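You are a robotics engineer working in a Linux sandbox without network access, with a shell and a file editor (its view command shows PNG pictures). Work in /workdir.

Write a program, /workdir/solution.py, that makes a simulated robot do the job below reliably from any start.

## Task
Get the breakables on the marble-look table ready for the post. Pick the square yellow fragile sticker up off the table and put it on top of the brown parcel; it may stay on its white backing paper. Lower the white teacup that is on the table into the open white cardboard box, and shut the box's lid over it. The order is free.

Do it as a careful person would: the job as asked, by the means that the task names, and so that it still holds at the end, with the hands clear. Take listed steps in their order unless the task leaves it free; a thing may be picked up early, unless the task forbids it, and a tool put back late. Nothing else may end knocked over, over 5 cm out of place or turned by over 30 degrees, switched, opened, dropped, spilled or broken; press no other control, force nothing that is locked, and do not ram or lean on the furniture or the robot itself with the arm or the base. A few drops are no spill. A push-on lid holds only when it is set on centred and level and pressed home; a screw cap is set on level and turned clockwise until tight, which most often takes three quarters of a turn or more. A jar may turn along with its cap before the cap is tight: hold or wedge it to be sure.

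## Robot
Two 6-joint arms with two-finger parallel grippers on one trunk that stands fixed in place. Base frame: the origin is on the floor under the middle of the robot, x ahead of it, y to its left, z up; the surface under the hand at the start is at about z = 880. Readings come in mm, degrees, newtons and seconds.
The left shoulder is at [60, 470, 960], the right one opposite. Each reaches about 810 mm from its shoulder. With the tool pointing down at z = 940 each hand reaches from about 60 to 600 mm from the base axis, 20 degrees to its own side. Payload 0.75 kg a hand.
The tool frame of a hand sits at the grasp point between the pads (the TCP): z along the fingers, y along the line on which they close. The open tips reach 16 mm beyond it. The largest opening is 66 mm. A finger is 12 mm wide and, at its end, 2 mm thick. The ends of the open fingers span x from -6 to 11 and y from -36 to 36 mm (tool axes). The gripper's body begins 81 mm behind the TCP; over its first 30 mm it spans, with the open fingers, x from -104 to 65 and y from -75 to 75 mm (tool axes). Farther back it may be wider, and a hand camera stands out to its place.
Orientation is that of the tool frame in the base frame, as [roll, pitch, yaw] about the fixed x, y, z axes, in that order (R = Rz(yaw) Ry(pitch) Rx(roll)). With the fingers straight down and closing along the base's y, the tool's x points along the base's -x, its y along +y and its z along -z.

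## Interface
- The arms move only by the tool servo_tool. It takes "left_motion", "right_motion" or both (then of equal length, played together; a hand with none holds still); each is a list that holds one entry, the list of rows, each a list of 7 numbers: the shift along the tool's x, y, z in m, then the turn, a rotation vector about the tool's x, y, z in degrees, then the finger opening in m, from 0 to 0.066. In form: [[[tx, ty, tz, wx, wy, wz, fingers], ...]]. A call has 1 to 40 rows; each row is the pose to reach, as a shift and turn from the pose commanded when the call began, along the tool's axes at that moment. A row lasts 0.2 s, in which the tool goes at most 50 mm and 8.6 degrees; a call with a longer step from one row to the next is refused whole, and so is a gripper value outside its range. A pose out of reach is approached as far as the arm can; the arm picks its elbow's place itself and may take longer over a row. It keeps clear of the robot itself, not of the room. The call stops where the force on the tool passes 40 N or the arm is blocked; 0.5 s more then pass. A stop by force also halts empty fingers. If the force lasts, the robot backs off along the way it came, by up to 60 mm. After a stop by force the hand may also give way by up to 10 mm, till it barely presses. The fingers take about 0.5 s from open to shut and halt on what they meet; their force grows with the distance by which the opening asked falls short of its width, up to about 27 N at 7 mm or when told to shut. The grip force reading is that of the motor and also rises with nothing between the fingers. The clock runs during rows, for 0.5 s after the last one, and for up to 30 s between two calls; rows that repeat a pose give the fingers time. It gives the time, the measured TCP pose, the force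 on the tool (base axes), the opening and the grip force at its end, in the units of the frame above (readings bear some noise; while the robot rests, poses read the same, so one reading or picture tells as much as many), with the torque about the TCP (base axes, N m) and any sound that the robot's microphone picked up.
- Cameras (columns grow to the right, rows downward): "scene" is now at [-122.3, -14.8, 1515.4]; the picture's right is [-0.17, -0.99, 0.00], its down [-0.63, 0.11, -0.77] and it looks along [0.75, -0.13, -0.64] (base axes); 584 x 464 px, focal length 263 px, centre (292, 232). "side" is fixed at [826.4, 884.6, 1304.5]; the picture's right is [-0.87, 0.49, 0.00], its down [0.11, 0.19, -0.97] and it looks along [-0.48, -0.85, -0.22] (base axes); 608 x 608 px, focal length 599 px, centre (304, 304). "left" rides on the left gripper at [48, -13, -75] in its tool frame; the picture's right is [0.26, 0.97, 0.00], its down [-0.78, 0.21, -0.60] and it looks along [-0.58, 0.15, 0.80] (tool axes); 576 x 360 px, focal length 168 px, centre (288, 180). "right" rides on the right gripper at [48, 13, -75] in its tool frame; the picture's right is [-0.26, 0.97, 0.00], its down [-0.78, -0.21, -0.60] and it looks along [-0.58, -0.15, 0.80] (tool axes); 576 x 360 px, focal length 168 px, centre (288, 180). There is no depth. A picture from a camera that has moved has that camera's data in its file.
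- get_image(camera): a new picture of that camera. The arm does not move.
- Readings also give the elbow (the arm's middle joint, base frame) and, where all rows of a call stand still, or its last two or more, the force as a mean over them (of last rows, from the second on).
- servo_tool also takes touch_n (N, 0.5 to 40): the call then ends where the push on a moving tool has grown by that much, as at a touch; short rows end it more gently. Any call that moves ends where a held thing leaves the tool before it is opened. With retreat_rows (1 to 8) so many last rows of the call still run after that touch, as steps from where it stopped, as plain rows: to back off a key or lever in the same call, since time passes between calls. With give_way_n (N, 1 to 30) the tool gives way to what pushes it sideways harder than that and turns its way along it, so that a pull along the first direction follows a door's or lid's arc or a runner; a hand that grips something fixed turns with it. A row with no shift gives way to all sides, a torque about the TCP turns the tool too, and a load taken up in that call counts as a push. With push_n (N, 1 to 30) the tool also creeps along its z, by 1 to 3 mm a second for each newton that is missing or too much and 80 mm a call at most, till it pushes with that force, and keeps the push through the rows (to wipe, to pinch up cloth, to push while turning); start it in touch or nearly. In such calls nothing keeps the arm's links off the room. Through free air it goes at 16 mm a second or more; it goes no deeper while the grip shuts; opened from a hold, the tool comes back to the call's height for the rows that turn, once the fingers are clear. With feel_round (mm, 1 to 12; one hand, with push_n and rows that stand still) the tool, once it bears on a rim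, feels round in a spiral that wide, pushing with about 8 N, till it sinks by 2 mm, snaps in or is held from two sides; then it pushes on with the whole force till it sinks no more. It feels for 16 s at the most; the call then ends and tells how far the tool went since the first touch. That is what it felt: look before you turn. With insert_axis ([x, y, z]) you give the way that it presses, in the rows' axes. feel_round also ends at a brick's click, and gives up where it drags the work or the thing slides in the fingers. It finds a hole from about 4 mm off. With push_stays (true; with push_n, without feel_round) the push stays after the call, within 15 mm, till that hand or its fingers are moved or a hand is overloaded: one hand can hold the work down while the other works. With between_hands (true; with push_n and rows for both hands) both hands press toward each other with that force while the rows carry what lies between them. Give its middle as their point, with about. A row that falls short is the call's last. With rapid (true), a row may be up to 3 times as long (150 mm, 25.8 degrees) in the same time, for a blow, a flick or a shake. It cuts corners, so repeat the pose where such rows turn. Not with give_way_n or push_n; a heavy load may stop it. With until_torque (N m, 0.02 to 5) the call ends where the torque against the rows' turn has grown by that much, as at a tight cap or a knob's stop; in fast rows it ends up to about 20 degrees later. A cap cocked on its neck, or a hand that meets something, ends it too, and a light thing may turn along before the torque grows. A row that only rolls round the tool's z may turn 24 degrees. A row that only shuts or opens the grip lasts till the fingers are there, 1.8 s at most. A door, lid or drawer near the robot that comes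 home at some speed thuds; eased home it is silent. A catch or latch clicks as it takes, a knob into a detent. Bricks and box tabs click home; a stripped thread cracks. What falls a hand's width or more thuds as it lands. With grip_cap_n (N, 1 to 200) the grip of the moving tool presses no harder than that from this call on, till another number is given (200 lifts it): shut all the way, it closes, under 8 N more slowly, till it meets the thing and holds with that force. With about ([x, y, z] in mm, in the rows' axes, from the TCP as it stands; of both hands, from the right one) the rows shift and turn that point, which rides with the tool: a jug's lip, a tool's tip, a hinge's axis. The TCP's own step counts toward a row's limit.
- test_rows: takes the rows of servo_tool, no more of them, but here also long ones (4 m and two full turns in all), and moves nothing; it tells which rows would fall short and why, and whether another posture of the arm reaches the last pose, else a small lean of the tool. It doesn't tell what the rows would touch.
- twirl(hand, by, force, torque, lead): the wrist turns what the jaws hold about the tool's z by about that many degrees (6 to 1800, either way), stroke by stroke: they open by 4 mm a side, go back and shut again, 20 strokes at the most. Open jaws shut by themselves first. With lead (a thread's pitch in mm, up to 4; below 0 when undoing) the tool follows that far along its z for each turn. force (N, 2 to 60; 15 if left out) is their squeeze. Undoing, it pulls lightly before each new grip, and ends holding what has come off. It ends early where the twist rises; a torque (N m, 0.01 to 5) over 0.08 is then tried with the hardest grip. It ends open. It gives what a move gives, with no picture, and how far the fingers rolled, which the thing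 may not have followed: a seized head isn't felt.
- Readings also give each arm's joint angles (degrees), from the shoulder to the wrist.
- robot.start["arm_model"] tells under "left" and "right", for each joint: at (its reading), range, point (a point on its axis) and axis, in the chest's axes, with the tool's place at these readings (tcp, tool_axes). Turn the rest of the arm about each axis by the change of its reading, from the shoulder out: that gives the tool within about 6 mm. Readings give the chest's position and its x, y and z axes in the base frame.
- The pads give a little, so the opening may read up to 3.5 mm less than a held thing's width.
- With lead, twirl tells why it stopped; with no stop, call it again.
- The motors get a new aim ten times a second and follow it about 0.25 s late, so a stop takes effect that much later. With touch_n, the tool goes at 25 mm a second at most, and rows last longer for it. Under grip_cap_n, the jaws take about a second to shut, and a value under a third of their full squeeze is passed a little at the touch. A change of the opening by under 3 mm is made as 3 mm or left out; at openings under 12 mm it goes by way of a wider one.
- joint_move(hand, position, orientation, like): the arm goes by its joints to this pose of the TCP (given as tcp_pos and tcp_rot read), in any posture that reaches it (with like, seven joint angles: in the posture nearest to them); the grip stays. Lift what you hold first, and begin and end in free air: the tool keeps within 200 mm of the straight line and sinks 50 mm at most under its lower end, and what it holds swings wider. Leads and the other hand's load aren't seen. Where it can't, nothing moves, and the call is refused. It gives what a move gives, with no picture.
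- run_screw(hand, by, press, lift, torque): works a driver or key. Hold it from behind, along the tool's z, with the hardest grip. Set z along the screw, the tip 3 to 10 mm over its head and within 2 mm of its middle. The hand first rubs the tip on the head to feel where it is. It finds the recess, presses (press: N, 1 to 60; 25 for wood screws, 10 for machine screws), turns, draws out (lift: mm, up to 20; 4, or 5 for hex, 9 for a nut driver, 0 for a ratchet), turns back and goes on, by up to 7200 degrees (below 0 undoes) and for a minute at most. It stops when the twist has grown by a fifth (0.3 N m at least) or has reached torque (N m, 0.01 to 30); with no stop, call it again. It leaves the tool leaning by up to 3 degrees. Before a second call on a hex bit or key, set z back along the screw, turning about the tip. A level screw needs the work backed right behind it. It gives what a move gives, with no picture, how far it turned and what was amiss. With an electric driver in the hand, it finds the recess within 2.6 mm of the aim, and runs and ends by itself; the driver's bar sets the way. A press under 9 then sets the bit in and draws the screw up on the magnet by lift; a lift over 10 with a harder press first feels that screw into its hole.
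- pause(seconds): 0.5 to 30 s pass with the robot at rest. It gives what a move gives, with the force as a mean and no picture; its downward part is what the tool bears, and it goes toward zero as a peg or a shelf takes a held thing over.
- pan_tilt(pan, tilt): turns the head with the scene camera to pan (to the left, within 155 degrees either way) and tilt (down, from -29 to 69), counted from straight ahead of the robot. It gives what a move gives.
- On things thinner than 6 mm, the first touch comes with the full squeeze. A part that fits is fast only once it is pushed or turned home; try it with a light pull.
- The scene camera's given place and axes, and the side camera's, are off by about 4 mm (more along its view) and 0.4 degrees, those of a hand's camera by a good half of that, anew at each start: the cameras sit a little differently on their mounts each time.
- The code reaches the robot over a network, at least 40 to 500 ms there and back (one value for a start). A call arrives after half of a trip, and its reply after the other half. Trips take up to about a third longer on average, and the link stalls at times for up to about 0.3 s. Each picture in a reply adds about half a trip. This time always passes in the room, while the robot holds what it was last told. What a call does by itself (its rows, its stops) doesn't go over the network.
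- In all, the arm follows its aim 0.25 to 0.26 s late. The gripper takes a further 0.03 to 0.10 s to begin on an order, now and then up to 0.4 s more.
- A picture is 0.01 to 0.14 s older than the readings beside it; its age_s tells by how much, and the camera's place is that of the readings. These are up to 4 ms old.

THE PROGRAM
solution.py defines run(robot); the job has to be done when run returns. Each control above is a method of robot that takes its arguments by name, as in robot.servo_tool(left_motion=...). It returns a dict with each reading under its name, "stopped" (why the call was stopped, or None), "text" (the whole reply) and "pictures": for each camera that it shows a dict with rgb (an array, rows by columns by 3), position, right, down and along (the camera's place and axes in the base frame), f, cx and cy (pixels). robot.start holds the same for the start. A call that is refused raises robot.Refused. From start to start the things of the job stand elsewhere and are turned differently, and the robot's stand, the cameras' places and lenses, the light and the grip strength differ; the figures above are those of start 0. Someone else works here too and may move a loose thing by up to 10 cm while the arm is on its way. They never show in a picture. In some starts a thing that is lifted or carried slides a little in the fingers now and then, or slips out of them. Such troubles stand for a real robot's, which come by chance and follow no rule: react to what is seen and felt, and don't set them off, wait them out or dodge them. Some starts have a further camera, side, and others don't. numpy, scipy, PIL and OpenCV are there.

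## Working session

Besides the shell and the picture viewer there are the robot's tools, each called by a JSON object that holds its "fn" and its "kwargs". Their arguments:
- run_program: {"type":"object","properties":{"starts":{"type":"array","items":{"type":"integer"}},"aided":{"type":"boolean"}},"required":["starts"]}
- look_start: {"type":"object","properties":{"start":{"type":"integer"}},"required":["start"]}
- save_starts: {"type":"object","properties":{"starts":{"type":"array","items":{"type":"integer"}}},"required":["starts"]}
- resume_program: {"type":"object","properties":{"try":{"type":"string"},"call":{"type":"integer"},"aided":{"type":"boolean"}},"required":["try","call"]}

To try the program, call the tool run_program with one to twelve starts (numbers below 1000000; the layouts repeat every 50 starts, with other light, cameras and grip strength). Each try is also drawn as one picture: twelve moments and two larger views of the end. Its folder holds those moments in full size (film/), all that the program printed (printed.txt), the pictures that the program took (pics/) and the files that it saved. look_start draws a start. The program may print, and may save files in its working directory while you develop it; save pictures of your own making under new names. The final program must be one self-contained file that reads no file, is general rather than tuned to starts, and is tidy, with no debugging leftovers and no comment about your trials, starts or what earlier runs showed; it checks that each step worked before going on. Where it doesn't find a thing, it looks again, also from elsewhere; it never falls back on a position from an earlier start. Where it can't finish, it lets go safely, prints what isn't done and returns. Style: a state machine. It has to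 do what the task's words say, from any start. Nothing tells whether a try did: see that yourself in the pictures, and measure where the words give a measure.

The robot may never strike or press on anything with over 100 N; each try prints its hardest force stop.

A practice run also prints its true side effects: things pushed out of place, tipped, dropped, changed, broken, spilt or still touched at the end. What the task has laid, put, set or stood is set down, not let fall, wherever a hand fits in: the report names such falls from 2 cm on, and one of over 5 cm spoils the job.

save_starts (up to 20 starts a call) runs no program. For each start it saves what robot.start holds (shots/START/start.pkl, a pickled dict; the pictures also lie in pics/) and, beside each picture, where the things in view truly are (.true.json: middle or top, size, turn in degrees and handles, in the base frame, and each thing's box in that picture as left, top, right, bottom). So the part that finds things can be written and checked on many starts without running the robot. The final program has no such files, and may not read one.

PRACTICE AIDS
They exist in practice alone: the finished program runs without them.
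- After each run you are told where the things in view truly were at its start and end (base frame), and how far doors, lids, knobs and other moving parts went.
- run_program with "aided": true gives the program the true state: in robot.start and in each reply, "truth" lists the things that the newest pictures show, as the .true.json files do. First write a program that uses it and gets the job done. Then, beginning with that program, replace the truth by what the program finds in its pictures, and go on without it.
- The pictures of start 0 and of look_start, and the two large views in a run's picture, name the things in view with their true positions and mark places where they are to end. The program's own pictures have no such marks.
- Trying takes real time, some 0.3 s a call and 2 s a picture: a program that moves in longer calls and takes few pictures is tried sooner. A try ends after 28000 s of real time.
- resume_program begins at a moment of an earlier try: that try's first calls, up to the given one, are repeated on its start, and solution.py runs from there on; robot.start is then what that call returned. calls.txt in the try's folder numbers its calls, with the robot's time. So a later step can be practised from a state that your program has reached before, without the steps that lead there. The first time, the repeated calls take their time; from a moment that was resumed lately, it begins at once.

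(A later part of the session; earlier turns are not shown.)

```bash
cd /workdir && cat src/world.py
```

```text
class Sighting:
    """A thing's model fitted to one view. A hand's camera also yields a change of its arm's offsets.

    The fit starts at `start`, and `doubt` is its prior's covariance about `guess` and the present offsets.
    """

    def __init__(self, view, thing, others, doubt, guess, start=None):
        self.view, self.thing, self.others, self.guess = view, thing, others, np.array(guess, float)
        self.moved = guess is not thing.place
        self.prior = self.information = np.linalg.inv(doubt)
        self.x = np.zeros(len(doubt))
        if start is not None:
            self.x[:3] = *(start - guess)[:2], wrap(start[2] - guess[2], thing.period)

    @property
    def place(self):
        return self.guess + self.x[:3]

    @property
    def change(self):
        return self.x[3:] if len(self.x) > 3 else 0

    def relative(self, points, x=None):
        x = self.x if x is None else x
        points = on_table(self.guess + x[:3], points + self.thing.lift * UP)
        return self.view.relative(points, x[3:] if len(x) > 3 else 0)

    def visible(self, edges):
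        """Those of the edges that nothing hides, and their share of all."""
        eye = self.view.pose(self.change)[0]
        edgels = edges(in_frame(self.place, eye - self.thing.lift * UP))
        points = on_table(self.place, edgels[:, 0] + self.thing.lift * UP)
        seen = self.view.shows(points, self.change)
        for obstacle in self.others:
            seen &= ~obstacle.hides(eye, points)
        return edgels[seen], seen.sum() / max(len(seen), 1)

    def fit(self, *stages):
        for widths in stages:
            edgels = self.visible(self.thing.edges)[0]
            if len(edgels) > 8:
                self.x, self.information = self.view.align(self.thing.channel, lambda x: self.relative(edgels, x),
                                                           self.x, self.prior, widths, self.thing.weight)
        edgels, self.share = self.visible(self.thing.edges)
        coloured = sample(self.view.colour(self.thing), self.view.pixels(self.relative(self.thing.spots)), 0)
        support = self.view.support(self.thing.channel, self.relative(edgels))
        surprise = 0.008 * self.x @ self.prior @ self.x
        credit = min(0.55 + 1.1 * self.share, 1) * min(0.55 + coloured.mean(), 1)
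        self.score = credit * support.sum() / (len(support) + 2) - surprise
        self.gain = (support - 0.45 - surprise).sum()
        return self


def guesses(view, thing, reach, swing=30, count=8):
    """The places at which the thing's edges and colour fit best: within reach and swing of its last one, or anywhere."""
    (low, high), yaws = WORK_AREA, np.arange(0, thing.period, thing.yaw_step)
    if reach:
        low, high = thing.place[:2] - reach, thing.place[:2] + reach
        yaws = yaws[abs(wrap(yaws - thing.place[2], thing.period)) < swing]
    eye, axes = view.pose()
    distance = np.linalg.norm(on_table([*(low + high) / 2, 0]) - eye)
    step = 5.0 if thing.period == 1 else 7.0
    field = view.fields[thing.channel] * view.free
    field = gaussian_filter(field, 0.5 * step * view.focal / distance).astype(np.complex64)
    colour = view.colour(thing)
    half = max(int(distance / 9 / step), 5)
    patch = step * np.arange(-half, half + 1)
    shifts = np.column_stack(combinations(patch, patch, 0))
    size = np.array(colour.shape[::-1]) - 1

    def spread_out(relative):
        pixels = view.pixels((relative + (shifts @ axes)[:, None]).astype(np.float32))
        columns, rows = np.clip(pixels + 0.5, 0, size).astype(int).T
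        return rows.T, columns.T

    found = []
    centres = [np.arange(a + patch[-1], b + patch[-1], len(patch) * step) for a, b in zip(low, high)]
    for x, y, yaw in zip(*combinations(*centres, yaws)):
        place = np.array([x, y, yaw])
        coloured = colour[spread_out(view.relative(on_table(place, thing.spots + thing.lift * UP)))].mean(1)
        if coloured.max() > 0.3:
            edgels = thing.edges(in_frame(place, eye - thing.lift * UP)) + thing.lift * UP
            relative = view.relative(on_table(place, edgels[::max(len(edgels) // 40, 1)]))
            score = (field[spread_out(relative[:, 0])] @ np.conj(view.project(relative)[1]) ** 2).real
            score *= np.minimum(coloured + 0.2, 1) / max(len(relative), 1)
            found += [(score[i], *(place + shifts[i])) for i in np.argsort(-score)[:12]]
    best = []
    for _, *place in sorted(found, reverse=True):
        if all(spacing(place, b) > 18 or abs(wrap(place[2] - b[2], thing.period)) > 15 for b in best):
            best.append(np.array(place))
            if len(best) == count:
                break
    return best


def apart(thing, place, other):
    """How far two places of a thing differ, in mm at its rim."""
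    return spacing(place, other) + abs(wrap(place[2] - other[2], thing.period)) * 1.2


class World:
    """The things on the table, and the looking that keeps their places up to date.

    The places and the arms' joint offsets share one covariance, `doubt`, as in a Kalman filter.
    """

    SURE, LIKELY = 0.72, 0.58
    OFFSET_SPREAD = np.array([0.7, 1.2, 1.5, 2.5, 2.0, 2.5])

    def __init__(self, robot, arms):
        self.robot, self.arms = robot, arms
        self.things = [Parcel(), Box(), Tape(), Cup(), Sticker()]
        self.parcel, self.box, self.tape, self.cup, self.sticker = self.things
        self.held = None
        self.slots = dict(zip(self.things + arms, np.split(np.arange(27), [3, 6, 9, 12, 15, 21])))
        self.doubt = np.eye(27)
        for arm in arms:
            self.forget_offset(arm)
            self.calibrate_eye(arm)

    def set_doubt(self, item, spread):
        slots = self.slots[item]
        self.doubt[slots] = self.doubt[:, slots] = 0
        self.doubt[slots, slots] = spread ** 2

    def forget_offset(self, arm):
        arm.offset = np.zeros(6)
        self.set_doubt(arm, self.OFFSET_SPREAD)

    def put(self, thing, place, spread=10):
        thing.place, thing.lost = np.array(place, float), False
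        self.set_doubt(thing, spread * thing.looseness)

    def calibrate_eye(self, arm):
        """Find where the camera truly sits on the hand, from the outline of the fingers."""
        view = View(self.robot.start["pictures"][arm.side], arm)
        finger = polyline(FINGER_OUTLINE + [0, arm.width / 2, 0], 3)
        edgels = np.concatenate([finger, finger * [1, -1, 1]]) - arm.eye
        shift = view.align("all", lambda x: (edgels - x) @ arm.eye_axes, np.zeros(3), np.eye(3) / 9, (8, 4, 2, 1))[0]
        if view.support("all", (edgels - shift) @ arm.eye_axes).mean() > self.SURE:
            arm.eye = arm.eye + shift

    def obstacles(self, *without):
        return [solid for thing in self.things if thing not in without + (self.held,) for solid in thing.obstacles()]

    def view(self, arm=None):
        camera = arm.side if arm else "scene"
        view = View(self.robot.get_image(camera=camera)["pictures"][camera], arm)
        for each in self.arms:
            centres, radii = each.spheres(each.joints, each.width)
            view.cover(centres, radii + (1.5 if each is arm else 7))
        return view

    def sighting(self, view, thing, elsewhere=None, start=None):
        """An unfitted sighting of the thing at its known place, or elsewhere."""
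        slots = np.r_[self.slots[thing], self.slots.get(view.holder, np.arange(0))]
        doubt = self.doubt[np.ix_(slots, slots)]
        if elsewhere is not None or not view.holder:
            doubt = block_diag(np.diag(20 * thing.looseness) ** 2, doubt[3:, 3:])
        guess = thing.place if elsewhere is None else elsewhere
        return Sighting(view, thing, self.obstacles(thing), doubt, guess, start)

    def sight(self, view, thing, keen=False):
        """The thing in this view: where it was, else near there, else (if it is lost) anywhere. None if not seen."""
        sightings, searches = [], [(None, self.SURE)] * (thing.lost and not keen)
        if thing.place is not None:
            sightings.append(self.sighting(view, thing).fit((6, 3), (1.5, 1)))
            if sightings[0].share < 0.3 and not (keen or thing.lost):
                return None
            searches = ([(30, 0.88), (130, self.SURE)] if keen else [(130, self.LIKELY)]) + searches
        for reach, enough in searches:
            for guess in guesses(view, thing, reach) if not sightings or sightings[0].score < enough else ():
                trials = [self.sighting(view, thing, guess)]
                if view.holder and thing.place is not None and apart(thing, thing.place, guess) < 45:
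                    trials.append(self.sighting(view, thing, start=guess))
                trials = [trial.fit((4, 2) if view.holder else (2,), (1,)) for trial in trials]
                sightings += [trial for trial in trials if thing.lost or not trial.moved or trial.share > 0.4]
            sightings = [sighting for sighting in sightings if not self.ruled_out(sighting)]
            sightings.sort(key=lambda sighting: sighting.moved * (0.26 - 0.2 * sighting.share) - sighting.score)
        return sightings[0] if sightings and sightings[0].score > self.LIKELY else None

    def ruled_out(self, sighting):
        """Whether what looks like a lost thing is the tape roll, or is where a closer look has found nothing."""
        thing = sighting.thing
        decoys = [self.tape.place] * (thing is not self.tape) + [thing.sought_in_vain] * (not sighting.view.holder)
        return thing.lost and any(spacing(sighting.place, place) < 60 for place in decoys if place is not None)

    def absorb(self, sighting):
        """Take in what a hand's camera saw; that also corrects all that was measured with the same arm."""
        if sighting.moved:
            self.put(sighting.thing, sighting.guess, 20)
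        gain = self.doubt[:, np.r_[self.slots[sighting.thing], self.slots[sighting.view.holder]]] @ sighting.prior
        self.doubt -= gain @ (np.linalg.inv(sighting.prior) - np.linalg.inv(sighting.information)) @ gain.T
        change = gain @ sighting.x
        for thing in self.things:
            if thing.place is not None:
                thing.place = thing.place + change[self.slots[thing]]
        for arm in self.arms:
            arm.offset = arm.offset + change[self.slots[arm]]

    def boxed(self, place):
        return (abs(in_frame(self.box.place, on_table(place))[:2]) < BOX[:2] / 2 - CUP_RADIUS + 10).all()

    def on_parcel(self, place):
        return not self.parcel.lost and (abs(in_frame(self.parcel.place, on_table(place))[:2]) < PARCEL[:2] / 2).all()

    def survey(self, arm=None, without=None):
        """Look over the whole table, which is too rough to notice small shifts. Returns the things seen."""
        view, seen = self.view(arm), []
        if self.cup.fallen and self.cup.lost:
            self.gauge_tilt(view)
        for thing in self.things:
            lift = thing.lift
            for thing.lift in [lift] + [PARCEL[2] - lift] * (thing is self.sticker and thing.lost):
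                sighting = None if thing in (self.held, without) else self.sight(view, thing)
                if sighting and (not thing.lift or self.on_parcel(sighting.place)):
                    if thing.lost or apart(thing, thing.place, sighting.place) > 35:
                        self.put(thing, sighting.place)
                    seen.append(thing)
                    break
            else:
                thing.lift = lift
        return seen

    def inspect(self, arm, target, gauging=False):
        """Look closely at the target and what stands round it. Returns the target's sighting, or None."""
        view = self.view(arm)
        for item, drift in [(arm, 0.4)] + [(thing, 1.5 * thing.looseness) for thing in self.things]:
            self.doubt[self.slots[item], self.slots[item]] += drift ** 2
        if gauging and target is self.box and target.touched:
            self.gauge_lid(view)
        if gauging and target is self.cup and target.fallen:
            self.gauge_tilt(view)
        if target is self.sticker and not target.lift:
            self.gauge_curl(view)
        sighting = self.sight(view, target, keen=True)
        if not sighting or (sighting.share < 0.5 and not sighting.moved):
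            return sighting
        self.absorb(sighting)
        for thing in self.things:
            if thing not in (target, self.held) and not thing.lost and spacing(thing.place, target.place) < 330:
                other = self.sight(view, thing)
                if other and other.score > 0.78 and other.share > 0.5:
                    self.absorb(other)
        return self.sighting(view, target)

    def gauge_lid(self, view):
        """Turn the model's lid to the angle that fits the view best."""
        box, expected, rough, gains = self.box, self.box.lid, [], {}
        for box.lid in np.arange(0, 106, 15):
            rough.append(self.sight(view, box))
        best = max(filter(None, rough), key=lambda sighting: sighting.gain, default=None)
        start = best and best.x
        for box.lid in np.arange(0.0, 116.0, 3.0) if best else ():
            best.x = start
            gains[box.lid] = best.fit((3,), (1.5, 1)).gain - abs(box.lid - expected) / 20
        box.lid = max(gains, key=gains.get, default=expected)

    def gauge_tilt(self, view):
        """Take the fallen cup to stand, lean or lie, whichever fits the view best."""
        cup = self.cup
        fits = [(self.SURE, cup.tilt, None)]
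        for tilt in cup.TILTS:
            cup.tip(tilt)
            for guess in guesses(view, cup, None if cup.lost else 150, 360, 12):
                sighting = self.sighting(view, cup, guess).fit((4, 2), (1,))
                if not self.ruled_out(sighting):
                    fits.append((sighting.score - 0.03 * (tilt > 0) - spacing(guess, cup.place) / 5000, tilt, sighting.place))
        _, tilt, place = max(fits, key=lambda fit: fit[0])
        cup.tip(tilt)
        if place is not None:
            self.put(cup, place)
            cup.fallen = not view.holder

    def gauge_curl(self, view):
        """Turn the sticker's model so that its raised corners are the ones that the views so far show raised."""
        sticker, scores = self.sticker, []
        places = sticker.place, sticker.place + 90 * UP
        for sticker.place in places:
            sighting = self.sight(view, sticker, keen=True)
            scores.append(sighting.score if sighting else self.LIKELY)
        evidence = sticker.curl_evidence + scores[0] - scores[1]
        sticker.place, sticker.curl_evidence = places[int(evidence < 0)], min(abs(evidence), 0.12)

    def handle_votes(self, sighting, yaws):
        """For each direction, how well the view shows both flanks and the tip of the cup's handle there."""
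        votes = []
        for sighting.guess[2] in yaws:
            relative = sighting.relative(sighting.visible(self.cup.handle_edges)[0])
            normal, support = sighting.view.project(relative)[1], sighting.view.support("all", relative)
            part = np.digitize(np.angle(normal * np.conj(normal.sum()), deg=True), (-45, 45))
            shares = np.bincount(part, support, 3) / (np.bincount(part, minlength=3) + 1)
            votes.append(np.cbrt(np.prod(shares + 0.1)))
        return maximum_filter(votes, 3, mode="wrap") + 0.1 * np.array(votes)
```

```bash
cd /workdir && cat src/job.py
```

```text
# ---------------------------------------------------------------- the job

class Job:
    """The state machine: each state is a method that returns the next state."""

    CUP, LID, STICKER = "the cup in the box", "the lid shut", "the sticker on the parcel"
    MOST_SETBACKS, MOST_STATES = 6, 45

    def __init__(self, robot):
        self.robot = robot
        self.arms = [Arm(robot, "right"), Arm(robot, "left")]
        self.world = World(robot, self.arms)
        self.arm, self.hold, self.slide, self.spin = self.arms[0], None, None, None
        self.chore, self.done = self.CUP, set()
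        self.setbacks, self.states = Counter(), Counter()

    def run(self):
        state = self.survey
        while state and sum(self.setbacks.values()) < 4 * self.MOST_SETBACKS:
            print("state:", state.__name__)
            try:
                self.states[self.chore] += 1
                if self.states[self.chore] % self.MOST_STATES == 0:
                    raise Setback("no progress")
                state = state()
            except (Setback, self.robot.Refused) as trouble:
                print("setback:", trouble)
                self.setbacks[self.chore] += 1
                state = self.recover
        missing = [chore for chore in (self.CUP, self.LID, self.STICKER) if chore not in self.done]
        print("not done: " + ", ".join(missing) if missing else "all done")

    # Steps that several states share.

    def worth_trying(self, chore):
        hopeless = self.setbacks[chore] >= self.MOST_SETBACKS or self.states[chore] >= self.MOST_STATES
        return chore not in self.done and not hopeless

    def by_preference(self):
        return sorted(self.arms, key=lambda arm: arm is not self.arm)

    def park(self, arm):
        goal = arm.solve(arm.shoulder + [220, 0, 240], leaning(0, 0, 0))[0]
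        if abs(goal - arm.joints).max() > 8:
            arm.travel(goal, self.world.obstacles(), 66)

    def use(self, arm):
        """Work on with this arm. True if that is a change."""
        changed = arm is not self.arm
        if changed:
            self.park(self.arm)
            self.arm = arm
        return changed

    def go(self, pose, opening=None):
        self.arm.travel(self.arm.solve(*pose)[0], self.world.obstacles(), opening)

    def require(self, *things):
        """Look round with the head, then from above with each hand, until these things have a place."""
        world = self.world
        for pan, tilt in ((30, 45), (-30, 45), (0, 55), (0, 40)):
            if any(thing.lost for thing in things):
                self.robot.pan_tilt(pan=pan, tilt=tilt)
                world.survey()
        for arm, azimuth in itertools.product(self.arms, (15, 50)):
            if any(thing.lost for thing in things):
                self.use(arm)
                inward = -np.sign(arm.shoulder[1]) * azimuth
                self.go((arm.shoulder + 400 * heading(inward) + 270 * UP, leaning(inward, 40, 160)), 66)
                world.survey(arm)
        for thing in things:
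            if thing.lost:
                raise Setback("the %s is nowhere to be seen" % thing.name)

    def looks(self, thing, distance, count=3):
        """Sightings of the thing by the hand's camera, each from another place."""
        tried = []
        for _ in range(count):
            tried.append(plan_look(self.arm, self.world, thing, distance, tried))
            self.arm.travel(tried[-1], self.world.obstacles(), None if self.world.held else 66)
            sighting = self.world.inspect(self.arm, thing, gauging=True)
            self.world.survey(without=sighting and thing)
            if sighting:
                yield sighting
        thing.lost, thing.sought_in_vain = True, thing.place
        raise Setback("the %s is not seen well enough" % thing.name)

    def stayed(self, thing):
        """Look once more, with the hand and the head. False if the thing is not seen or anything has been moved."""
        world = self.world
        expected = {each: each.place for each in world.things if not each.lost}
        seen = world.inspect(self.arm, thing)
        seen = thing in world.survey(without=thing if seen and not world.held else None) or seen
        return seen and all(apart(each, place, each.place) < 35 for each, place in expected.items())

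    def take_up(self, thing, spheres, widest):
        self.arm.grip(0)
        if not 0.6 < self.arm.width < widest:
            raise Setback("the fingers missed the %s" % thing.name)
        self.world.held, self.arm.load = thing, spheres

    def let_go(self, place, lift=0.0):
        thing, self.world.held, self.arm.load = self.world.held, None, np.zeros((0, 4))
        thing.lift = lift
        self.world.put(thing, place)

    # Choosing what to do, and recovering.

    def survey(self):
        for arm in self.by_preference():
            self.park(arm)
        self.world.survey()
        return self.choose

    def choose(self):
        first_states = {self.CUP: self.find_box, self.LID: self.check_lid, self.STICKER: self.find_parcel}
        for self.chore, state in first_states.items():
            if self.worth_trying(self.chore) and (self.chore != self.LID or self.CUP in self.done):
                return state
        self.park(self.arm)
        return None

    def recover(self):
        """Get clear of whatever the hand is at, then try again with what it holds, or else look afresh."""
        arm, world = self.arm, self.world
        arm.relax()
        if world.held and arm.width < 0.6:
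            print("the %s has slipped out of the fingers" % world.held.name)
            thing = world.held
            self.let_go(np.r_[arm.pose()[0][:2], thing.place[2]])
            thing.lost, world.cup.fallen = thing is world.sticker, thing is world.cup
        if not world.held:
            arm.grip(max(arm.opening, CUP_RELEASE))
        arm.withdraw(world.obstacles())
        if not world.held:
            world.forget_offset(arm)
            return self.survey
        if not self.worth_trying(self.chore):
            return self.put_back
        return self.refind_box if world.held is world.cup else self.refind_parcel

    def put_back(self):
        """Set the held thing down where it was taken."""
        thing = self.world.held
        if thing is self.world.cup:
            self.go(self.hold.grip.pose(self.arm, thing.place, CUP_HOVER))
            self.set_cup_down(lambda height: self.hold.grip.pose(self.arm, thing.place, height), thing.place)
        else:
            place, pinch, _ = plan_laying(self.arm, self.world, self.hold, thing.place, 0)
            self.go(pinch.pose(place, Pinch.CARRY, Pinch.LEAD))
            self.lay_down(pinch, place, 0)
        return self.survey

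    # The cup.

    def find_box(self):
        self.require(self.world.box, self.world.cup)
        self.use(self.arms[0])
        if self.world.cup.fallen:
            return self.find_fallen_cup
        next(self.looks(self.world.box, 230))
        return self.check_cup if self.world.boxed(self.world.cup.place) else self.find_handle

    def find_handle(self):
        yaws, votes = np.arange(0, 360, 2), 0
        for sighting in self.looks(self.world.cup, 190, 5):
            votes += self.world.handle_votes(sighting, yaws)
            yaw = yaws[votes.argmax()]
            if votes.max() > votes[abs(wrap(yaws - yaw)) > 20].max() + 0.22:
                self.world.cup.place[2] = yaw
                return self.take_cup

    def take_cup(self):
        arm, cup = self.arm, self.world.cup
        self.hold = plan_descent(arm, self.world)
        if not self.hold:
            raise Setback("no grip brings the cup into the box")
        grip = self.hold.grip
        print("descent", self.hold.numbers)  # dev
        self.go(grip.pose(arm, cup.place, CUP_HOVER), CUP_OPENING)
        for height in (38, 32):
            if not self.stayed(cup):
                return self.find_handle
            arm.move(*grip.pose(arm, cup.place, height), tolerance=5)
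        if arm.sink(lambda height: grip.pose(arm, cup.place, height), 0) > 7:
            raise Setback("the fingers did not get over the cup's wall")
        self.take_up(cup, grip.load(), 8)
        arm.move(*grip.pose(arm, cup.place, 30), tolerance=10, step=5)
        spy(True)  # dev
        return self.carry_cup

    def carry_cup(self):
        self.go(self.hold.pose(self.arm, CUP_CARRY))
        return self.lower_cup if self.stayed(self.world.box) else self.refind_box

    def refind_box(self):
        next(self.looks(self.world.box, 250))
        descent = plan_descent(self.arm, self.world, self.hold)
        if not descent:
            return self.put_back
        self.hold = descent
        self.go(descent.pose(self.arm, CUP_CARRY))
        return self.lower_cup

    def lower_cup(self):
        self.world.box.touched = True
        self.arm.move(*self.hold.pose(self.arm, CUP_CARRY - 8), tolerance=5)
        spy(True)  # dev
        self.set_cup_down(lambda height: self.hold.pose(self.arm, height), self.hold.place(0))
        return self.check_cup

    def set_cup_down(self, pose_at, place):
        arm = self.arm
        height = arm.sink(pose_at, 3)
        print("set down at", height)  # dev
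        spy(True)  # dev
        if height > 30:
            raise Setback("the cup met something on its way down")
        arm.relax()
        arm.grip(CUP_RELEASE)
        spy(True)  # dev
        self.let_go(place)
        arm.follow([arm.solve(*pose_at(height))[0] for height in np.arange(10, CUP_CARRY, 8)])

    def check_cup(self):
        for sighting in self.looks(self.world.box, 230):
            cup = self.world.sight(sighting.view, self.world.cup)
            if cup:
                self.world.absorb(cup)
                if not self.world.boxed(cup.place):
                    raise Setback("the cup is not in the box")
                self.done.add(self.CUP)
                self.chore = self.LID
                return self.push_lid

    def find_fallen_cup(self):
        cup = self.world.cup
        for _ in self.looks(cup, 220, 5):
            if not cup.fallen:
                return self.right_cup if cup.tilt else self.find_box

    def right_cup(self):
        """Stand the tipped cup up: a push on the top of its rim rocks it back onto its foot."""
        arm, cup = self.arm, self.world.cup
        reach, cup.fallen = 55 * heading(cup.place[2]), True
        slide = Slide([arm], self.world.obstacles(cup), cup.place + reach, cup.place - reach, 75, flattest=24)
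        if not np.isfinite(slide.merit):
            raise Setback("no way to stand the cup up")
        self.go(slide.pose(0, Pinch.HOVER), 0)
        if self.stayed(cup):
            for share, height in ((0, 0), (1, 0), (1, Pinch.HOVER)):
                arm.move(*slide.pose(share, height), step=4, tolerance=4)
            spy(True)  # dev
            cup.tip(0)
            self.world.put(cup, cup.place - 0.7 * reach)
        return self.find_fallen_cup

    # The lid.

    def push_lid(self):
        box = self.world.box
        arm, stroke, end = plan_stroke(self.by_preference(), self.world)
        print("stroke", arm.side, stroke.side, stroke.spot, stroke.axes[:, 2], box.lid, end)  # dev
        if self.use(arm):
            return self.check_lid
        start = box.lid
        self.go(stroke.clear_of(start, Stroke.BACK_OFF), stroke.opening)
        if not self.stayed(box):
            return self.check_lid
        box.touched = True
        arm.move(*stroke.clear_of(start, 25), tolerance=4)
        arm.move(*stroke.clear_of(start), tolerance=6)
        spy(True)  # dev
        angles = np.arange(start, max(end, 10) - 1, -3.0)
        if len(angles) and arm.follow([arm.solve(*stroke.pose(angle))[0] for angle in angles], free=False):
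            raise Setback("the lid does not give way")
        box.lid = end
        spy(True)  # dev
        if end == 0:
            shut, axes = stroke.pose(0)
            arm.sink(lambda height: (shut + height * UP, axes), -8, slack=5, stride=4)
        for back in (0, Stroke.BACK_OFF):
            arm.move(*stroke.clear_of(end, back), tolerance=10)
        spy(True)  # dev
        return self.check_lid

    def check_lid(self):
        self.require(self.world.box)
        next(self.looks(self.world.box, 230))
        print("lid gauged", self.world.box.lid)  # dev
        if self.world.box.lid > 4:
            return self.push_lid
        self.done.add(self.LID)
        return self.survey

    # The sticker.

    def find_parcel(self):
        world = self.world
        self.require(world.parcel, world.sticker)
        if world.sticker.lift:
            return self.check_sticker
        arm, _, slide = plan_pinch(self.arms[::-1], world)
        self.use(slide.arm if slide else arm)
        next(self.looks(world.parcel, 230))
        return self.find_sticker

    def find_sticker(self):
        next(self.looks(self.world.sticker, 190))
        arm, self.hold, self.slide = plan_pinch(self.by_preference(), self.world)
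        print("pinch", arm.side, self.hold.members, self.slide and (self.slide.arm.side, self.slide.goal - self.slide.start, self.slide.axes[:, 2]))  # dev
        if self.use(self.slide.arm if self.slide else arm):
            return self.find_sticker
        return self.slide_sticker if self.slide else self.take_sticker

    def slide_sticker(self):
        arm, sticker, slide = self.arm, self.world.sticker, self.slide
        again = self.check_sticker if sticker.lift else self.find_sticker
        self.go(slide.pose(0, Pinch.HOVER), 0)
        if not self.stayed(sticker):
            return again
        slide.start = sticker.place
        arm.move(*slide.pose(0, 15), tolerance=4)
        touch = arm.sink(lambda height: slide.pose(0, height), -15, slack=7, stride=6)
        print("touch", touch)  # dev
        spy(True)  # dev
        shares = np.linspace(0, 1, int(apart(sticker, slide.start, slide.goal) / 6) + 2)
        if touch > 10 or arm.follow([arm.solve(*slide.pose(share, touch - 6))[0] for share in shares], free=False):
            raise Setback("the sticker does not slide")
        spy(True)  # dev
        self.world.put(sticker, slide.goal, 15)
        arm.move(arm.pose()[0] + 40 * UP, tolerance=20)
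        return again

    def take_sticker(self):
        arm, sticker, pinch = self.arm, self.world.sticker, self.hold

        def before_corner(height):
            return pinch.pose(sticker.place, height, Pinch.RUN_UP, Pinch.OPENING)

        self.go(before_corner(Pinch.HOVER), Pinch.OPENING)
        for height in (25, 14):
            if not self.stayed(sticker):
                return self.find_sticker
            arm.move(*before_corner(height), tolerance=4)
        touch = arm.sink(before_corner, -15, slack=7, stride=6)
        print("touch", touch)  # dev
        if touch > 10:
            raise Setback("the finger did not get down to the table")
        for back in (Pinch.RUN_UP - 9, 0):
            arm.move(*pinch.pose(sticker.place, touch + 1, back, Pinch.OPENING), step=4, tolerance=3)
        spy()  # dev
        closing = [pinch.pose(sticker.place, touch + 2, 0, opening) for opening in np.linspace(Pinch.OPENING, 0, 6)[1:]]
        arm.follow([arm.solve(*pose)[0] for pose in closing], 0)
        self.take_up(sticker, pinch.load(), 5)
        spy()  # dev
        if arm.follow(arm.between(arm.joints, arm.shifted(arm.joints, 130 * UP), 12)):
            raise Setback("the sticker did not come up")
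        spy()  # dev
        return self.carry_sticker

    def carry_sticker(self):
        parcel = self.world.parcel
        if not self.hover_over_parcel():
            return self.put_back
        return self.lay_sticker if self.stayed(parcel) else self.refind_parcel

    def refind_parcel(self):
        next(self.looks(self.world.parcel, 280))
        return self.lay_sticker if self.hover_over_parcel() else self.put_back

    def hover_over_parcel(self):
        """Hold the sticker over the parcel, ready to be laid. False if there is no way to lay it."""
        place, self.hold, merit = plan_laying(self.arm, self.world, self.hold, self.world.parcel.place, PARCEL[2])
        self.spin = place - self.world.parcel.place
        print("laying", place, self.hold.members, merit)  # dev
        if np.isfinite(merit):
            self.go(self.hold.pose(place, PARCEL[2] + Pinch.CARRY, Pinch.LEAD))
        return np.isfinite(merit)

    def lay_sticker(self):
        spy(True)  # dev
        self.lay_down(self.hold, self.world.parcel.place + self.spin, PARCEL[2])
        return self.check_sticker

    def lay_down(self, pinch, place, top):
        """Unroll the sheet from its far end, pin it with the upper finger and peel the lower one off its glue."""
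        arm = self.arm

        def trace(steps, opening=None, **options):
            poses = [pinch.pose(place, top + height, *rest) for height, *rest in steps]
            if arm.follow([arm.solve(*pose)[0] for pose in poses], opening, **options) and self.world.held:
                raise Setback("the sticker did not get down")

        landing, pinning = Pinch.LANDING, np.array([Pinch.LANDING + Pinch.DRAG, Pinch.PINNING, -5])
        peeled = pinning + (66 - Pinch.PINNING) * np.array([1, 1, 0])
        trace([(height, landing + (Pinch.LEAD - landing) * min(height / 100, 1) ** 2)
               for height in np.arange(Pinch.CARRY, 10, -8)])
        spy()  # dev
        touch = arm.sink(lambda height: pinch.pose(place, top + height, landing), -15, slack=7, stride=6)
        print("touch", touch)  # dev
        if touch > 15:
            raise Setback("the sticker did not get down")
        self.let_go(place, top)
        trace([(touch + 3, landing, opening) for opening in np.linspace(0, Pinch.PINNING, 5)], Pinch.PINNING)
        spy()  # dev
        trace([(touch + 5, *step) for step in np.linspace((landing, Pinch.PINNING, pinch.tilt), pinning, 14)])
        spy()  # dev
        touch = arm.sink(lambda height: pinch.pose(place, top + height, *pinning), -12, slack=7, stride=4)
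        print("touch", touch)  # dev
        trace([(touch - 4, *step) for step in np.linspace(pinning, peeled, 8)[1:]], 66, hold=2, free=False)
        spy()  # dev
        trace([(height, *peeled) for height in range(8, 55, 8)])
        spy()  # dev

    def check_sticker(self):
        """See that it lies on the parcel, and slide it toward the middle once if it is well off that."""
        sticker, parcel = self.world.sticker, self.world.parcel
        next(self.looks(sticker, 190))
        if spacing(sticker.place, parcel.place) > 20 and not (self.slide and self.slide.lift):
            middle = np.r_[parcel.place[:2], sticker.place[2]]
            self.slide = Slide([self.arm], self.world.obstacles(parcel), sticker.place, middle, sticker.lift)
            if np.isfinite(self.slide.merit):
                return self.slide_sticker
        if not self.world.on_parcel(sticker.place):
            raise Setback("the sticker is not on the parcel")
        self.done.add(self.STICKER)
        return self.choose


def run(robot):
    Job(robot).run()
```

```bash
cd /workdir && cat src/plan.py
```

```text
# ---------------------------------------------------------------- planning

def best_index(merit, complaint):
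    if not len(merit) or not np.isfinite(merit.max()):
        raise Setback(complaint)
    return merit.argmax()


def search(judge, low, high):
    """The numbers between low and high that the judge rates best, bred from the best of a random lot."""
    random, low, high = np.random.default_rng(0), np.array(low, float), np.array(high, float)
    lot = random.uniform(low, high, (6000, len(low)))
    merit = judge(lot)
    for spread in 0.06 * 0.85 ** np.arange(14):
        best = np.argsort(-merit)[:100]
        young = np.clip(random.normal(np.repeat(lot[best], 8, axis=0), spread * (high - low)), low, high)
        lot, merit = np.r_[lot[best], young], np.r_[merit[best], judge(young)]
    return lot[merit.argmax()], merit.max()


def judge_poses(arm, poses, opening, obstacles, **options):
    """Least joint room and least clearance along rows of poses (position, axes), per candidate."""
    room = np.min([arm.solve(*pose)[1] for pose in poses], axis=0)
    gap = np.full(len(room), -np.inf)
    within = room > 0
    gap[within] = np.min([arm.clearance(arm.solve(position[within], axes[within])[0], opening, obstacles, **options)
                          for position, axes in poses], axis=0) if within.any() else 0
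    return room, gap


def plan_look(arm, world, thing, distance, tried):
    """Joint angles from which the hand's camera sees the thing well, and otherwise than from those tried."""
    centre = on_table(thing.place, thing.spots.mean(0) + thing.lift * UP)
    lean, tilt, roll, stretch, aside = combinations(range(-60, 61, 30), range(0, 61, 15), range(-180, 180, 30),
                                                    (1, 1.25, 1.6), (-0.6, 0.6) if world.held else (0,))
    axes = leaning(bearing(centre - arm.shoulder) + lean, tilt, roll)
    sight_line = unit(np.array([-0.2, 0, 1]) + aside[:, None] * [0, 1, 0])
    position = centre - apply(axes, arm.eye + distance * stretch[:, None] * sight_line)
    room, gap = judge_poses(arm, [(position, axes)], 66, world.obstacles())
    q = arm.solve(position, axes)[0]
    merit = np.minimum(gap, 50) + np.minimum(room, 10) - 0.3 * tilt - 30 * stretch - 0.1 * abs(q - arm.joints).max(1)
    for other_position, other_axes in map(arm.pose, tried):
        spin = np.linalg.norm(to_vector(other_axes.T @ axes), axis=1)
        shift = np.linalg.norm(position - other_position, axis=1)
        merit -= 0.4 * np.maximum(90 - spin, 0) + 0.2 * np.maximum(90 - shift, 0)
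    merit[gap < 15] = -np.inf
    view = View(arm.robot.start["pictures"][arm.side], arm)
    view.cover(*arm.spheres(view.reading + arm.offset, arm.width if world.held else 66))
    view.free = cv2.erode(view.free, np.ones((25, 25)), borderValue=0)
    for i in np.argsort(-merit)[:120]:
        eye = position[i] + axes[i] @ arm.eye
        points = on_table(thing.place, thing.edges(in_frame(thing.place, eye))[:, 0] + thing.lift * UP)
        seen = view.shows(points, q[i] - view.reading - arm.offset)
        for solid in world.obstacles(thing):
            seen &= ~solid.hides(eye, points)
        merit[i] += 1000 + 70 * seen.mean() - 60 * thing.awkward(in_frame(thing.place, eye))
    return q[best_index(merit, "no place to look at the %s from" % thing.name)]


CUP_OPENING, CUP_RELEASE, CUP_HOVER, CUP_CARRY = 30.0, 16.0, 62.0, 120.0
CUP_SPHERES = np.array([(*(radius - size) * heading(angle) + z * UP, size) for angle in range(0, 360, 30)
                        for radius, z, size in ((43, 52, 14), (39, 26, 16))]
                       + [(0, 0, 22, 22), (58, 0, 44, 11), (55, 0, 28, 10)])


class Grip:
    """A pinch of the cup's wall, at an angle from the handle; its members may hold many candidates."""

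    def __init__(self, angle, tilt, roll):
        self.tilt, self.axes = tilt, turn("z", angle) @ turn("y", 3) @ leaning(90, tilt, roll)
        self.position = (CUP_RADIUS - 2.2) * heading(angle) + CUP_HEIGHT * UP + apply(self.axes, 25 * UP - TIP)

    def upright(self, place, height):
        """The tool's pose with the cup upright and its foot at that height over the place."""
        spin = turn("z", place[..., 2])
        return place * [1, 1, 0] + (TABLE + height) * UP + apply(spin, self.position), spin @ self.axes

    def pose(self, arm, place, height):
        """The same, but with the cup leaning on its foot where the reach is short."""
        return arm.leaned(*self.upright(place, height), place * [1, 1, 0] + (TABLE + height) * UP)

    def load(self):
        """Spheres that cover the cup, in the tool's frame."""
        centres = (CUP_SPHERES[:, :3] - self.position[..., None, :]) @ self.axes
        return np.concatenate([centres, 0 * centres[..., :1] + CUP_SPHERES[:, 3:]], -1)


class Descent:
    """A way for the held cup down into the box; its numbers may hold many candidates.

    They are the grip's angle, tilt and side, the cup's last spot [x, y, yaw] in the box's frame, and
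    how far the cup swerves away from the lid while it is high up.
    """

    LOW, HIGH = (60, -36, -1, -30, -14, -90, 0), (300, 36, 1, 30, 10, 270, 45)

    def __init__(self, box, numbers):
        self.box, self.numbers, self.spot, self.swerve = box, numbers, numbers[..., 3:6], numbers[..., 6:]
        self.grip = Grip(numbers[..., 0], numbers[..., 1], 180 * (numbers[..., 2] > 0))

    def place(self, height):
        return self.box.inside(self.spot - np.clip((height - 25) / 60, 0, 1) * self.swerve * [0, 1, 0])

    def pose(self, arm, height):
        return self.grip.pose(arm, self.place(height), WALL + height)

    def merit(self, arm, world):
        """Mostly the least gap. The lid gives way to a touch from the side, so that counts less than one from above."""
        gap, merit, load = 30, -0.04 * self.swerve[:, 0], self.grip.load()
        for height in (0, 20, 40, 55, 70, 85, 100, CUP_CARRY):
            position, axes = self.pose(arm, height)
            lean = np.degrees(np.arccos(np.clip((axes[:, 2] * self.grip.axes[:, 2]).sum(1), -1, 1)))
            room, hand_gap = judge_poses(arm, [(position, axes)], CUP_RELEASE, world.obstacles(world.cup), loaded=False)
            centres = position[:, None] + load[..., :3] @ np.swapaxes(axes, 1, 2)
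            cup_gap = np.min([solid.distance(centres) - load[..., 3] for solid in self.box.obstacles()], axis=(0, 2))
            gap = np.minimum(gap, np.minimum(hand_gap + 4 * (height < 70), cup_gap + 3))
            merit += 0.05 * np.minimum(room, 8) + 0.012 * np.minimum(hand_gap, 30)
            merit -= 0.03 * lean + 0.5 * np.maximum(lean - 10 - 0.2 * height, 0)
        return np.where(gap > 0, gap + merit, gap - 100)

    def taking_merit(self, arm, world):
        """How well the grip takes the cup where it stands."""
        poses = [self.grip.upright(world.cup.place, height) for height in (0, CUP_HOVER)]
        room, gap = judge_poses(arm, poses, CUP_OPENING, world.obstacles(world.cup))
        merit = 0.3 * np.minimum(gap, 35) + 0.4 * np.minimum(room, 10) - 0.1 * abs(self.grip.tilt)
        return np.where(gap > 5, merit - 0.008 * abs(arm.solve(*poses[0])[0] - arm.joints).max(1), gap - 100)


def plan_descent(arm, world, taken=None):
    """The best way for the cup into the box, with the grip of `taken` if it is held; None if there is none."""
    def judge(numbers):
        ways = Descent(world.box, numbers)
        return ways.merit(arm, world) + (0 if taken else ways.taking_merit(arm, world))

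    limits = np.array([Descent.LOW, Descent.HIGH], float)
    if taken:
        limits[:, :3] = taken.numbers[:3]
    numbers, merit = search(judge, *limits)
    return Descent(world.box, numbers) if merit > -50 else None


class Stroke:
    """A push on the back of the lid with a fixed turn of the tool; its members may hold many candidates.

    Either both fingers push, all but shut, or one of the open fingers while the other passes under the lid.
    """

    LEAD, BACK_OFF, OVERHANG = 11.0, 55.0, 28.0

    def __init__(self, box, axes, spot, side):
        self.box, self.axes, self.spot, self.side = box, axes, spot, side
        self.opening = 66.0 if side else 4.0
        mirrors = [side] if side else [1, -1]
        self.pushers = np.vstack([FINGER_SPHERES * [1, m, 1, 1] for m in mirrors]) - [*TIP, 0]
        self.tip = TIP + [0, side * self.opening / 2, 0]

    def pick(self, index):
        return Stroke(self.box, self.axes[index], self.spot[index], self.side)

    def standoff(self, angle):
        """How far the tip is off the lid's back when some part of the pushing fingers touches it."""
        lid_axes = turn("z", self.box.place[2]) @ turn("x", -angle) * [1, -1, 1]
        centres = self.spot[..., None, :] + self.pushers[:, :3] @ np.swapaxes(self.axes, -1, -2) @ lid_axes
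        beyond = np.maximum(abs(centres[..., :2] - [0, LID_LENGTH / 2]) - [BOX[0] / 2, LID_LENGTH / 2], 0)
        reach = self.pushers[:, 3] ** 2 - (beyond ** 2).sum(-1)
        return np.where(reach > 0, np.sqrt(abs(reach)) - centres[..., 2], 0).max(-1) + WALL - 1

    def pose(self, angle, back=0.0, touching=None):
        """The tool's pose at that angle of the lid, drawn back along the fingers."""
        spot = self.spot + self.standoff(angle if touching is None else touching)[..., None] * UP
        return on_table(self.box.place, on_lid(angle, spot)) - apply(self.axes, self.tip + back * UP), self.axes

    def clear_of(self, angle, back=0.0):
        return self.pose(angle + self.LEAD, back, angle)


def judge_strokes(arm, world, strokes, start, end):
    """The best of the strokes that turn the lid from start to end, and its merit."""
    box = world.box
    fixed = world.obstacles(box) + [wall.placed(box.place) for wall in box.walls()]
    pushing = [(angle, None) for angle in np.linspace(end, start, int((start - end) / 16) + 2)]
    stages = pushing[-1:] + pushing[:-1] + list(itertools.product((start, end), (0, 28, Stroke.BACK_OFF)))
    gap, merit = np.full(len(strokes.axes), 24.0), np.zeros(len(strokes.axes))
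    for angle, back in stages:
        q, room = arm.solve(*(strokes.pose(angle) if back is None else strokes.clear_of(angle, back)))
        keep = (room > 3) & (strokes.standoff(angle) < Stroke.OVERHANG)
        strokes, q, room, gap, merit = strokes.pick(keep), q[keep], room[keep], gap[keep], merit[keep]
        if not len(q):
            return None, -np.inf
        centres, radii = arm.spheres(q, strokes.opening)
        idle = ~np.isin(np.arange(len(radii)) // len(FINGER_SPHERES), {0: (0, 1), 1: 0, -1: 1}[strokes.side])
        to_lid = np.min([part.placed(box.place).distance(centres) for part in box.lid_parts(angle)], axis=0) - radii
        to_rest = np.min([solid.distance(centres) for solid in fixed] + [centres[..., 2] - TABLE], axis=0) - radii
        gap = np.minimum(gap, np.minimum(to_lid, to_rest)[:, idle].min(1))
        if back is not None:
            gap = np.minimum(gap, to_lid.min(1) + 6)
        merit += (0.3 * np.minimum(room, 12) - 0.15 * strokes.standoff(angle)) / len(stages)
        keep = np.argsort(-gap - merit * len(stages))[:1500]
        keep = keep[gap[keep] > 5]
        strokes, gap, merit = strokes.pick(keep), gap[keep], merit[keep]
    if not len(gap):
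        return None, -np.inf
    merit += gap - 0.03 * abs(strokes.spot[:, 0]) - 3 * (1 + strokes.axes[:, 2, 2])
    return strokes.pick(merit.argmax()), merit.max()


def plan_stroke(arms, world):
    """An arm (rather the first), its stroke, and the lid's angle after it: 0 if one stroke does that well.

    The stroke that presses the lid home is steep and has the fingers side by side, since a flat tip digs into the card.
    """
    box, options = world.box, []
    middle, rim = [(0, 118, 0), (45, 118, 0), (-45, 118, 0)], [(u, v, 0) for u in (64, -64) for v in (118, 90, 65)]
    for end, sides, spots, fine in ((0, [0], middle, 15), (21, [0], middle, 30), (45, [0, 1, -1], middle + rim, 15),
                                    (70, [0, 1, -1], rim, 15)):
        azimuth, tilt, roll, spot = combinations(range(0, 360, fine), range(10, 71, 12), range(0, 360, fine),
                                                 range(len(spots)))
        axes, spot = leaning(azimuth, tilt, roll), np.array(spots, float)[spot]
        usable = (abs(axes[:, 2, 1]) < 0.45) & (tilt < 50) | (end > 0)
        for arm, side in itertools.product(arms, sides):
            if end == 0 or end < box.lid - 15:
                stroke, merit = judge_strokes(arm, world, Stroke(box, axes[usable], spot[usable], side), box.lid, end)
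                options.append((merit - end / 20 - 3 * arms.index(arm), arm, stroke, end))
        best = max(options, key=lambda option: option[0])
        if best[0] > 18:
            break
    if not best[2]:
        raise Setback("no way to push the lid")
    return best[1:]


class Pinch:
    """A pinch of a raised corner of the sticker, one finger under it; its members may hold many candidates.

    The fingers come in skewed from the diagonal, tilted toward the sheet and banked to the side.
    """

    OPENING, BITE, RUN_UP, HOVER, CARRY, LEAD = 34.0, 53.0, 36.0, 55.0, 140.0, -35.0
    LANDING, DRAG, PINNING, SWING, TWIST = -4.0, 12.0, 38.0, 0.32, 0.67

    def __init__(self, *members):
        self.corner, self.skew, self.roll, self.tilt, self.bank = self.members = np.broadcast_arrays(*members)

    def pick(self, index):
        return Pinch(*(member[index] for member in self.members))

    def pose(self, place, height, back=0.0, opening=0.0, tilt=None):
        """The tool's pose with the lower fingertip at that height, drawn back from its spot on the sheet."""
        azimuth = place[..., 2] + self.corner + 180 + self.skew
        axes = turn("z", azimuth) @ turn("x", self.bank) @ leaning(0, self.tilt if tilt is None else tilt, self.roll)
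        tip = place * [1, 1, 0] + self.BITE * heading(place[..., 2] + self.corner) - back * heading(azimuth)
        to_middle = axes[..., 1] * np.sign(self.roll)[..., None] * opening / 2
        return tip + (TABLE + height) * UP + to_middle - apply(axes, TIP), axes

    def aim(self, place):
        """Where to lay the sheet so that it ends at the place: skew and bank swing it aside, and bank twists it."""
        place = place - self.TWIST * self.bank[..., None] * UP
        return place + self.SWING * (self.skew + self.bank)[..., None] * heading(place[..., 2] + self.corner + 90)

    def load(self):
        """Spheres that cover the hanging sheet, in the tool's frame."""
        inward = turn("y", self.skew * np.sign(self.roll)) @ UP
        return np.array([(*TIP + along * inward, radius) for along, radius in ((20, 25), (55, 55), (95, 32))])


def plan_laying(arm, world, held, middle, top):
    """How best to lay the held sticker at that place and height: its turned place, the pinch there, and the merit."""
    spin, tilt, bank = combinations(np.arange(0, 360, 15), (45, 35), (0, -12, 12, -24, 24))
    pinches = Pinch(held.corner, held.skew, held.roll, tilt, bank)
    places = pinches.aim(middle + np.outer(spin, UP))
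    steps = [(Pinch.CARRY, Pinch.LEAD), (3, Pinch.LANDING), (3, 0, Pinch.PINNING, 20), (3, 4, Pinch.PINNING, -5),
             (45, 32, 66, -5)]
    poses = [pinches.pose(places, top + height, *step) for height, *step in steps]
    room, gap = judge_poses(arm, poses, 66, world.obstacles(world.parcel if top else None), loaded=False)
    swing = abs(np.diff([arm.solve(*pose)[0] for pose in poses], axis=0)).max((0, 2))
    merit = 0.3 * np.minimum(gap, 30) + np.minimum(room, 10) - 0.2 * abs(wrap(spin - 45, 90)) - 0.05 * swing
    merit = np.where(gap > 10, merit + 0.2 * tilt - 0.25 * abs(bank), -np.inf)
    return places[merit.argmax()], pinches.pick(merit.argmax()), merit.max()


class Slide:
    """A way to draw the shut fingertips from a start to a goal, at a lift over the table."""

    def __init__(self, arms, obstacles, start, goal, lift=0.0, flattest=48):
        self.start, self.goal, self.lift = start, goal, lift
        azimuth, tilt, roll = combinations(range(0, 360, 15), range(0, flattest + 1, 12), (0, 90, 180, 270))
        self.axes, options = leaning(azimuth, tilt, roll), []
        poses = [self.pose(share, height) for share in (0, 0.5, 1) for height in (0, Pinch.HOVER)]
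        for arm in arms:
            room, gap = judge_poses(arm, poses, 0, obstacles)
            merit = 0.4 * np.minimum(gap, 25) + 0.6 * np.minimum(room, 10) - 0.08 * tilt - 2 * (roll % 180 > 0)
            merit = np.where(gap > 10, merit - 0.008 * abs(arm.solve(*poses[0])[0] - arm.joints).max(1), -np.inf)
            options.append((merit.max() - 3 * arms.index(arm), arm, self.axes[merit.argmax()]))
        self.merit, self.arm, self.axes = max(options, key=lambda option: option[0])

    def pose(self, share, height):
        place = self.start + share * (self.goal - self.start)
        axes = turn("z", place[2]) @ self.axes
        return on_table(place, (self.lift + height) * UP) - apply(axes, TIP), axes


def sliding_places(world):
    """Places to which the sticker could be slid over the table, its own among them, and what that costs."""
    start, steps = world.sticker.place, np.arange(-175, 176, 25)
    changes = np.column_stack(combinations(steps, steps, (0, -20, 20, -40, 40)))
    cost = 0.04 * np.hypot(changes[:, 0], changes[:, 1]) + 0.15 * abs(changes[:, 2]) + 7 * changes.any(1)
    way = (start + np.linspace(0, 1, 6)[:, None, None] * changes) * [1, 1, 0] + (TABLE + 5) * UP
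    gap = np.min([solid.distance(way) for solid in world.obstacles(world.sticker)], axis=0)
    usable = (gap >= np.minimum(gap[0], 85)).all(0) & (way[-1, :, 0] >= min(start[0], 340))
    return start + changes[usable], cost[usable]


def plan_pinch(arms, world):
    """An arm, a pinch that can also lay the sticker on the parcel, and the slide that it needs first, if any."""
    places, cost = sliding_places(world)
    kinds = Pinch(*combinations((0, 180), (0, -15, 15, -30, 30), (90, -90)), 45, 0)
    place, kind = combinations(np.arange(len(places)), np.arange(len(kinds.roll)))
    pinches, options = kinds.pick(kind), []
    steps = [(2, 0), (2, Pinch.RUN_UP), (Pinch.HOVER, Pinch.RUN_UP), (70, 0)]
    poses = [pinches.pose(places[place], *step, Pinch.OPENING) for step in steps]
    for arm in arms:
        laying = np.array([plan_laying(arm, world, kinds.pick(i), world.parcel.place, PARCEL[2])[2]
                           for i in range(len(kinds.roll))])
        room, gap = judge_poses(arm, poses, Pinch.OPENING, world.obstacles(), floor=TABLE - 20)
        margin = np.where(cost[place] > 0, 0.25 * np.minimum(gap - 45, 0) + 0.3 * np.minimum(room - 20, 0), 0)
        merit = 0.6 * np.minimum(gap, 22) + 0.6 * np.minimum(room, 10) - 0.12 * abs(pinches.skew) + margin
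        merit = np.where(gap > 12, merit + 0.6 * laying[kind] - cost[place], -np.inf).reshape(len(places), -1)
        options += [(row.max() - arms.index(arm), arm, i, kinds.pick(row.argmax())) for i, row in enumerate(merit)]
    best = -np.inf, None
    for merit, arm, i, pinch in sorted(options, key=lambda option: -option[0])[:200]:
        if merit > best[0]:
            sliders = sorted(arms, key=lambda other: other is not arm)
            slide = Slide(sliders, world.obstacles(), world.sticker.place, places[i]) if cost[i] else None
            merit += min(slide.merit - 10, 0) if slide else 0
            best = max(best, (merit, (arm, pinch, slide)), key=lambda option: option[0])
    if not best[1]:
        raise Setback("no way to pinch the sticker")
    return best[1]
```

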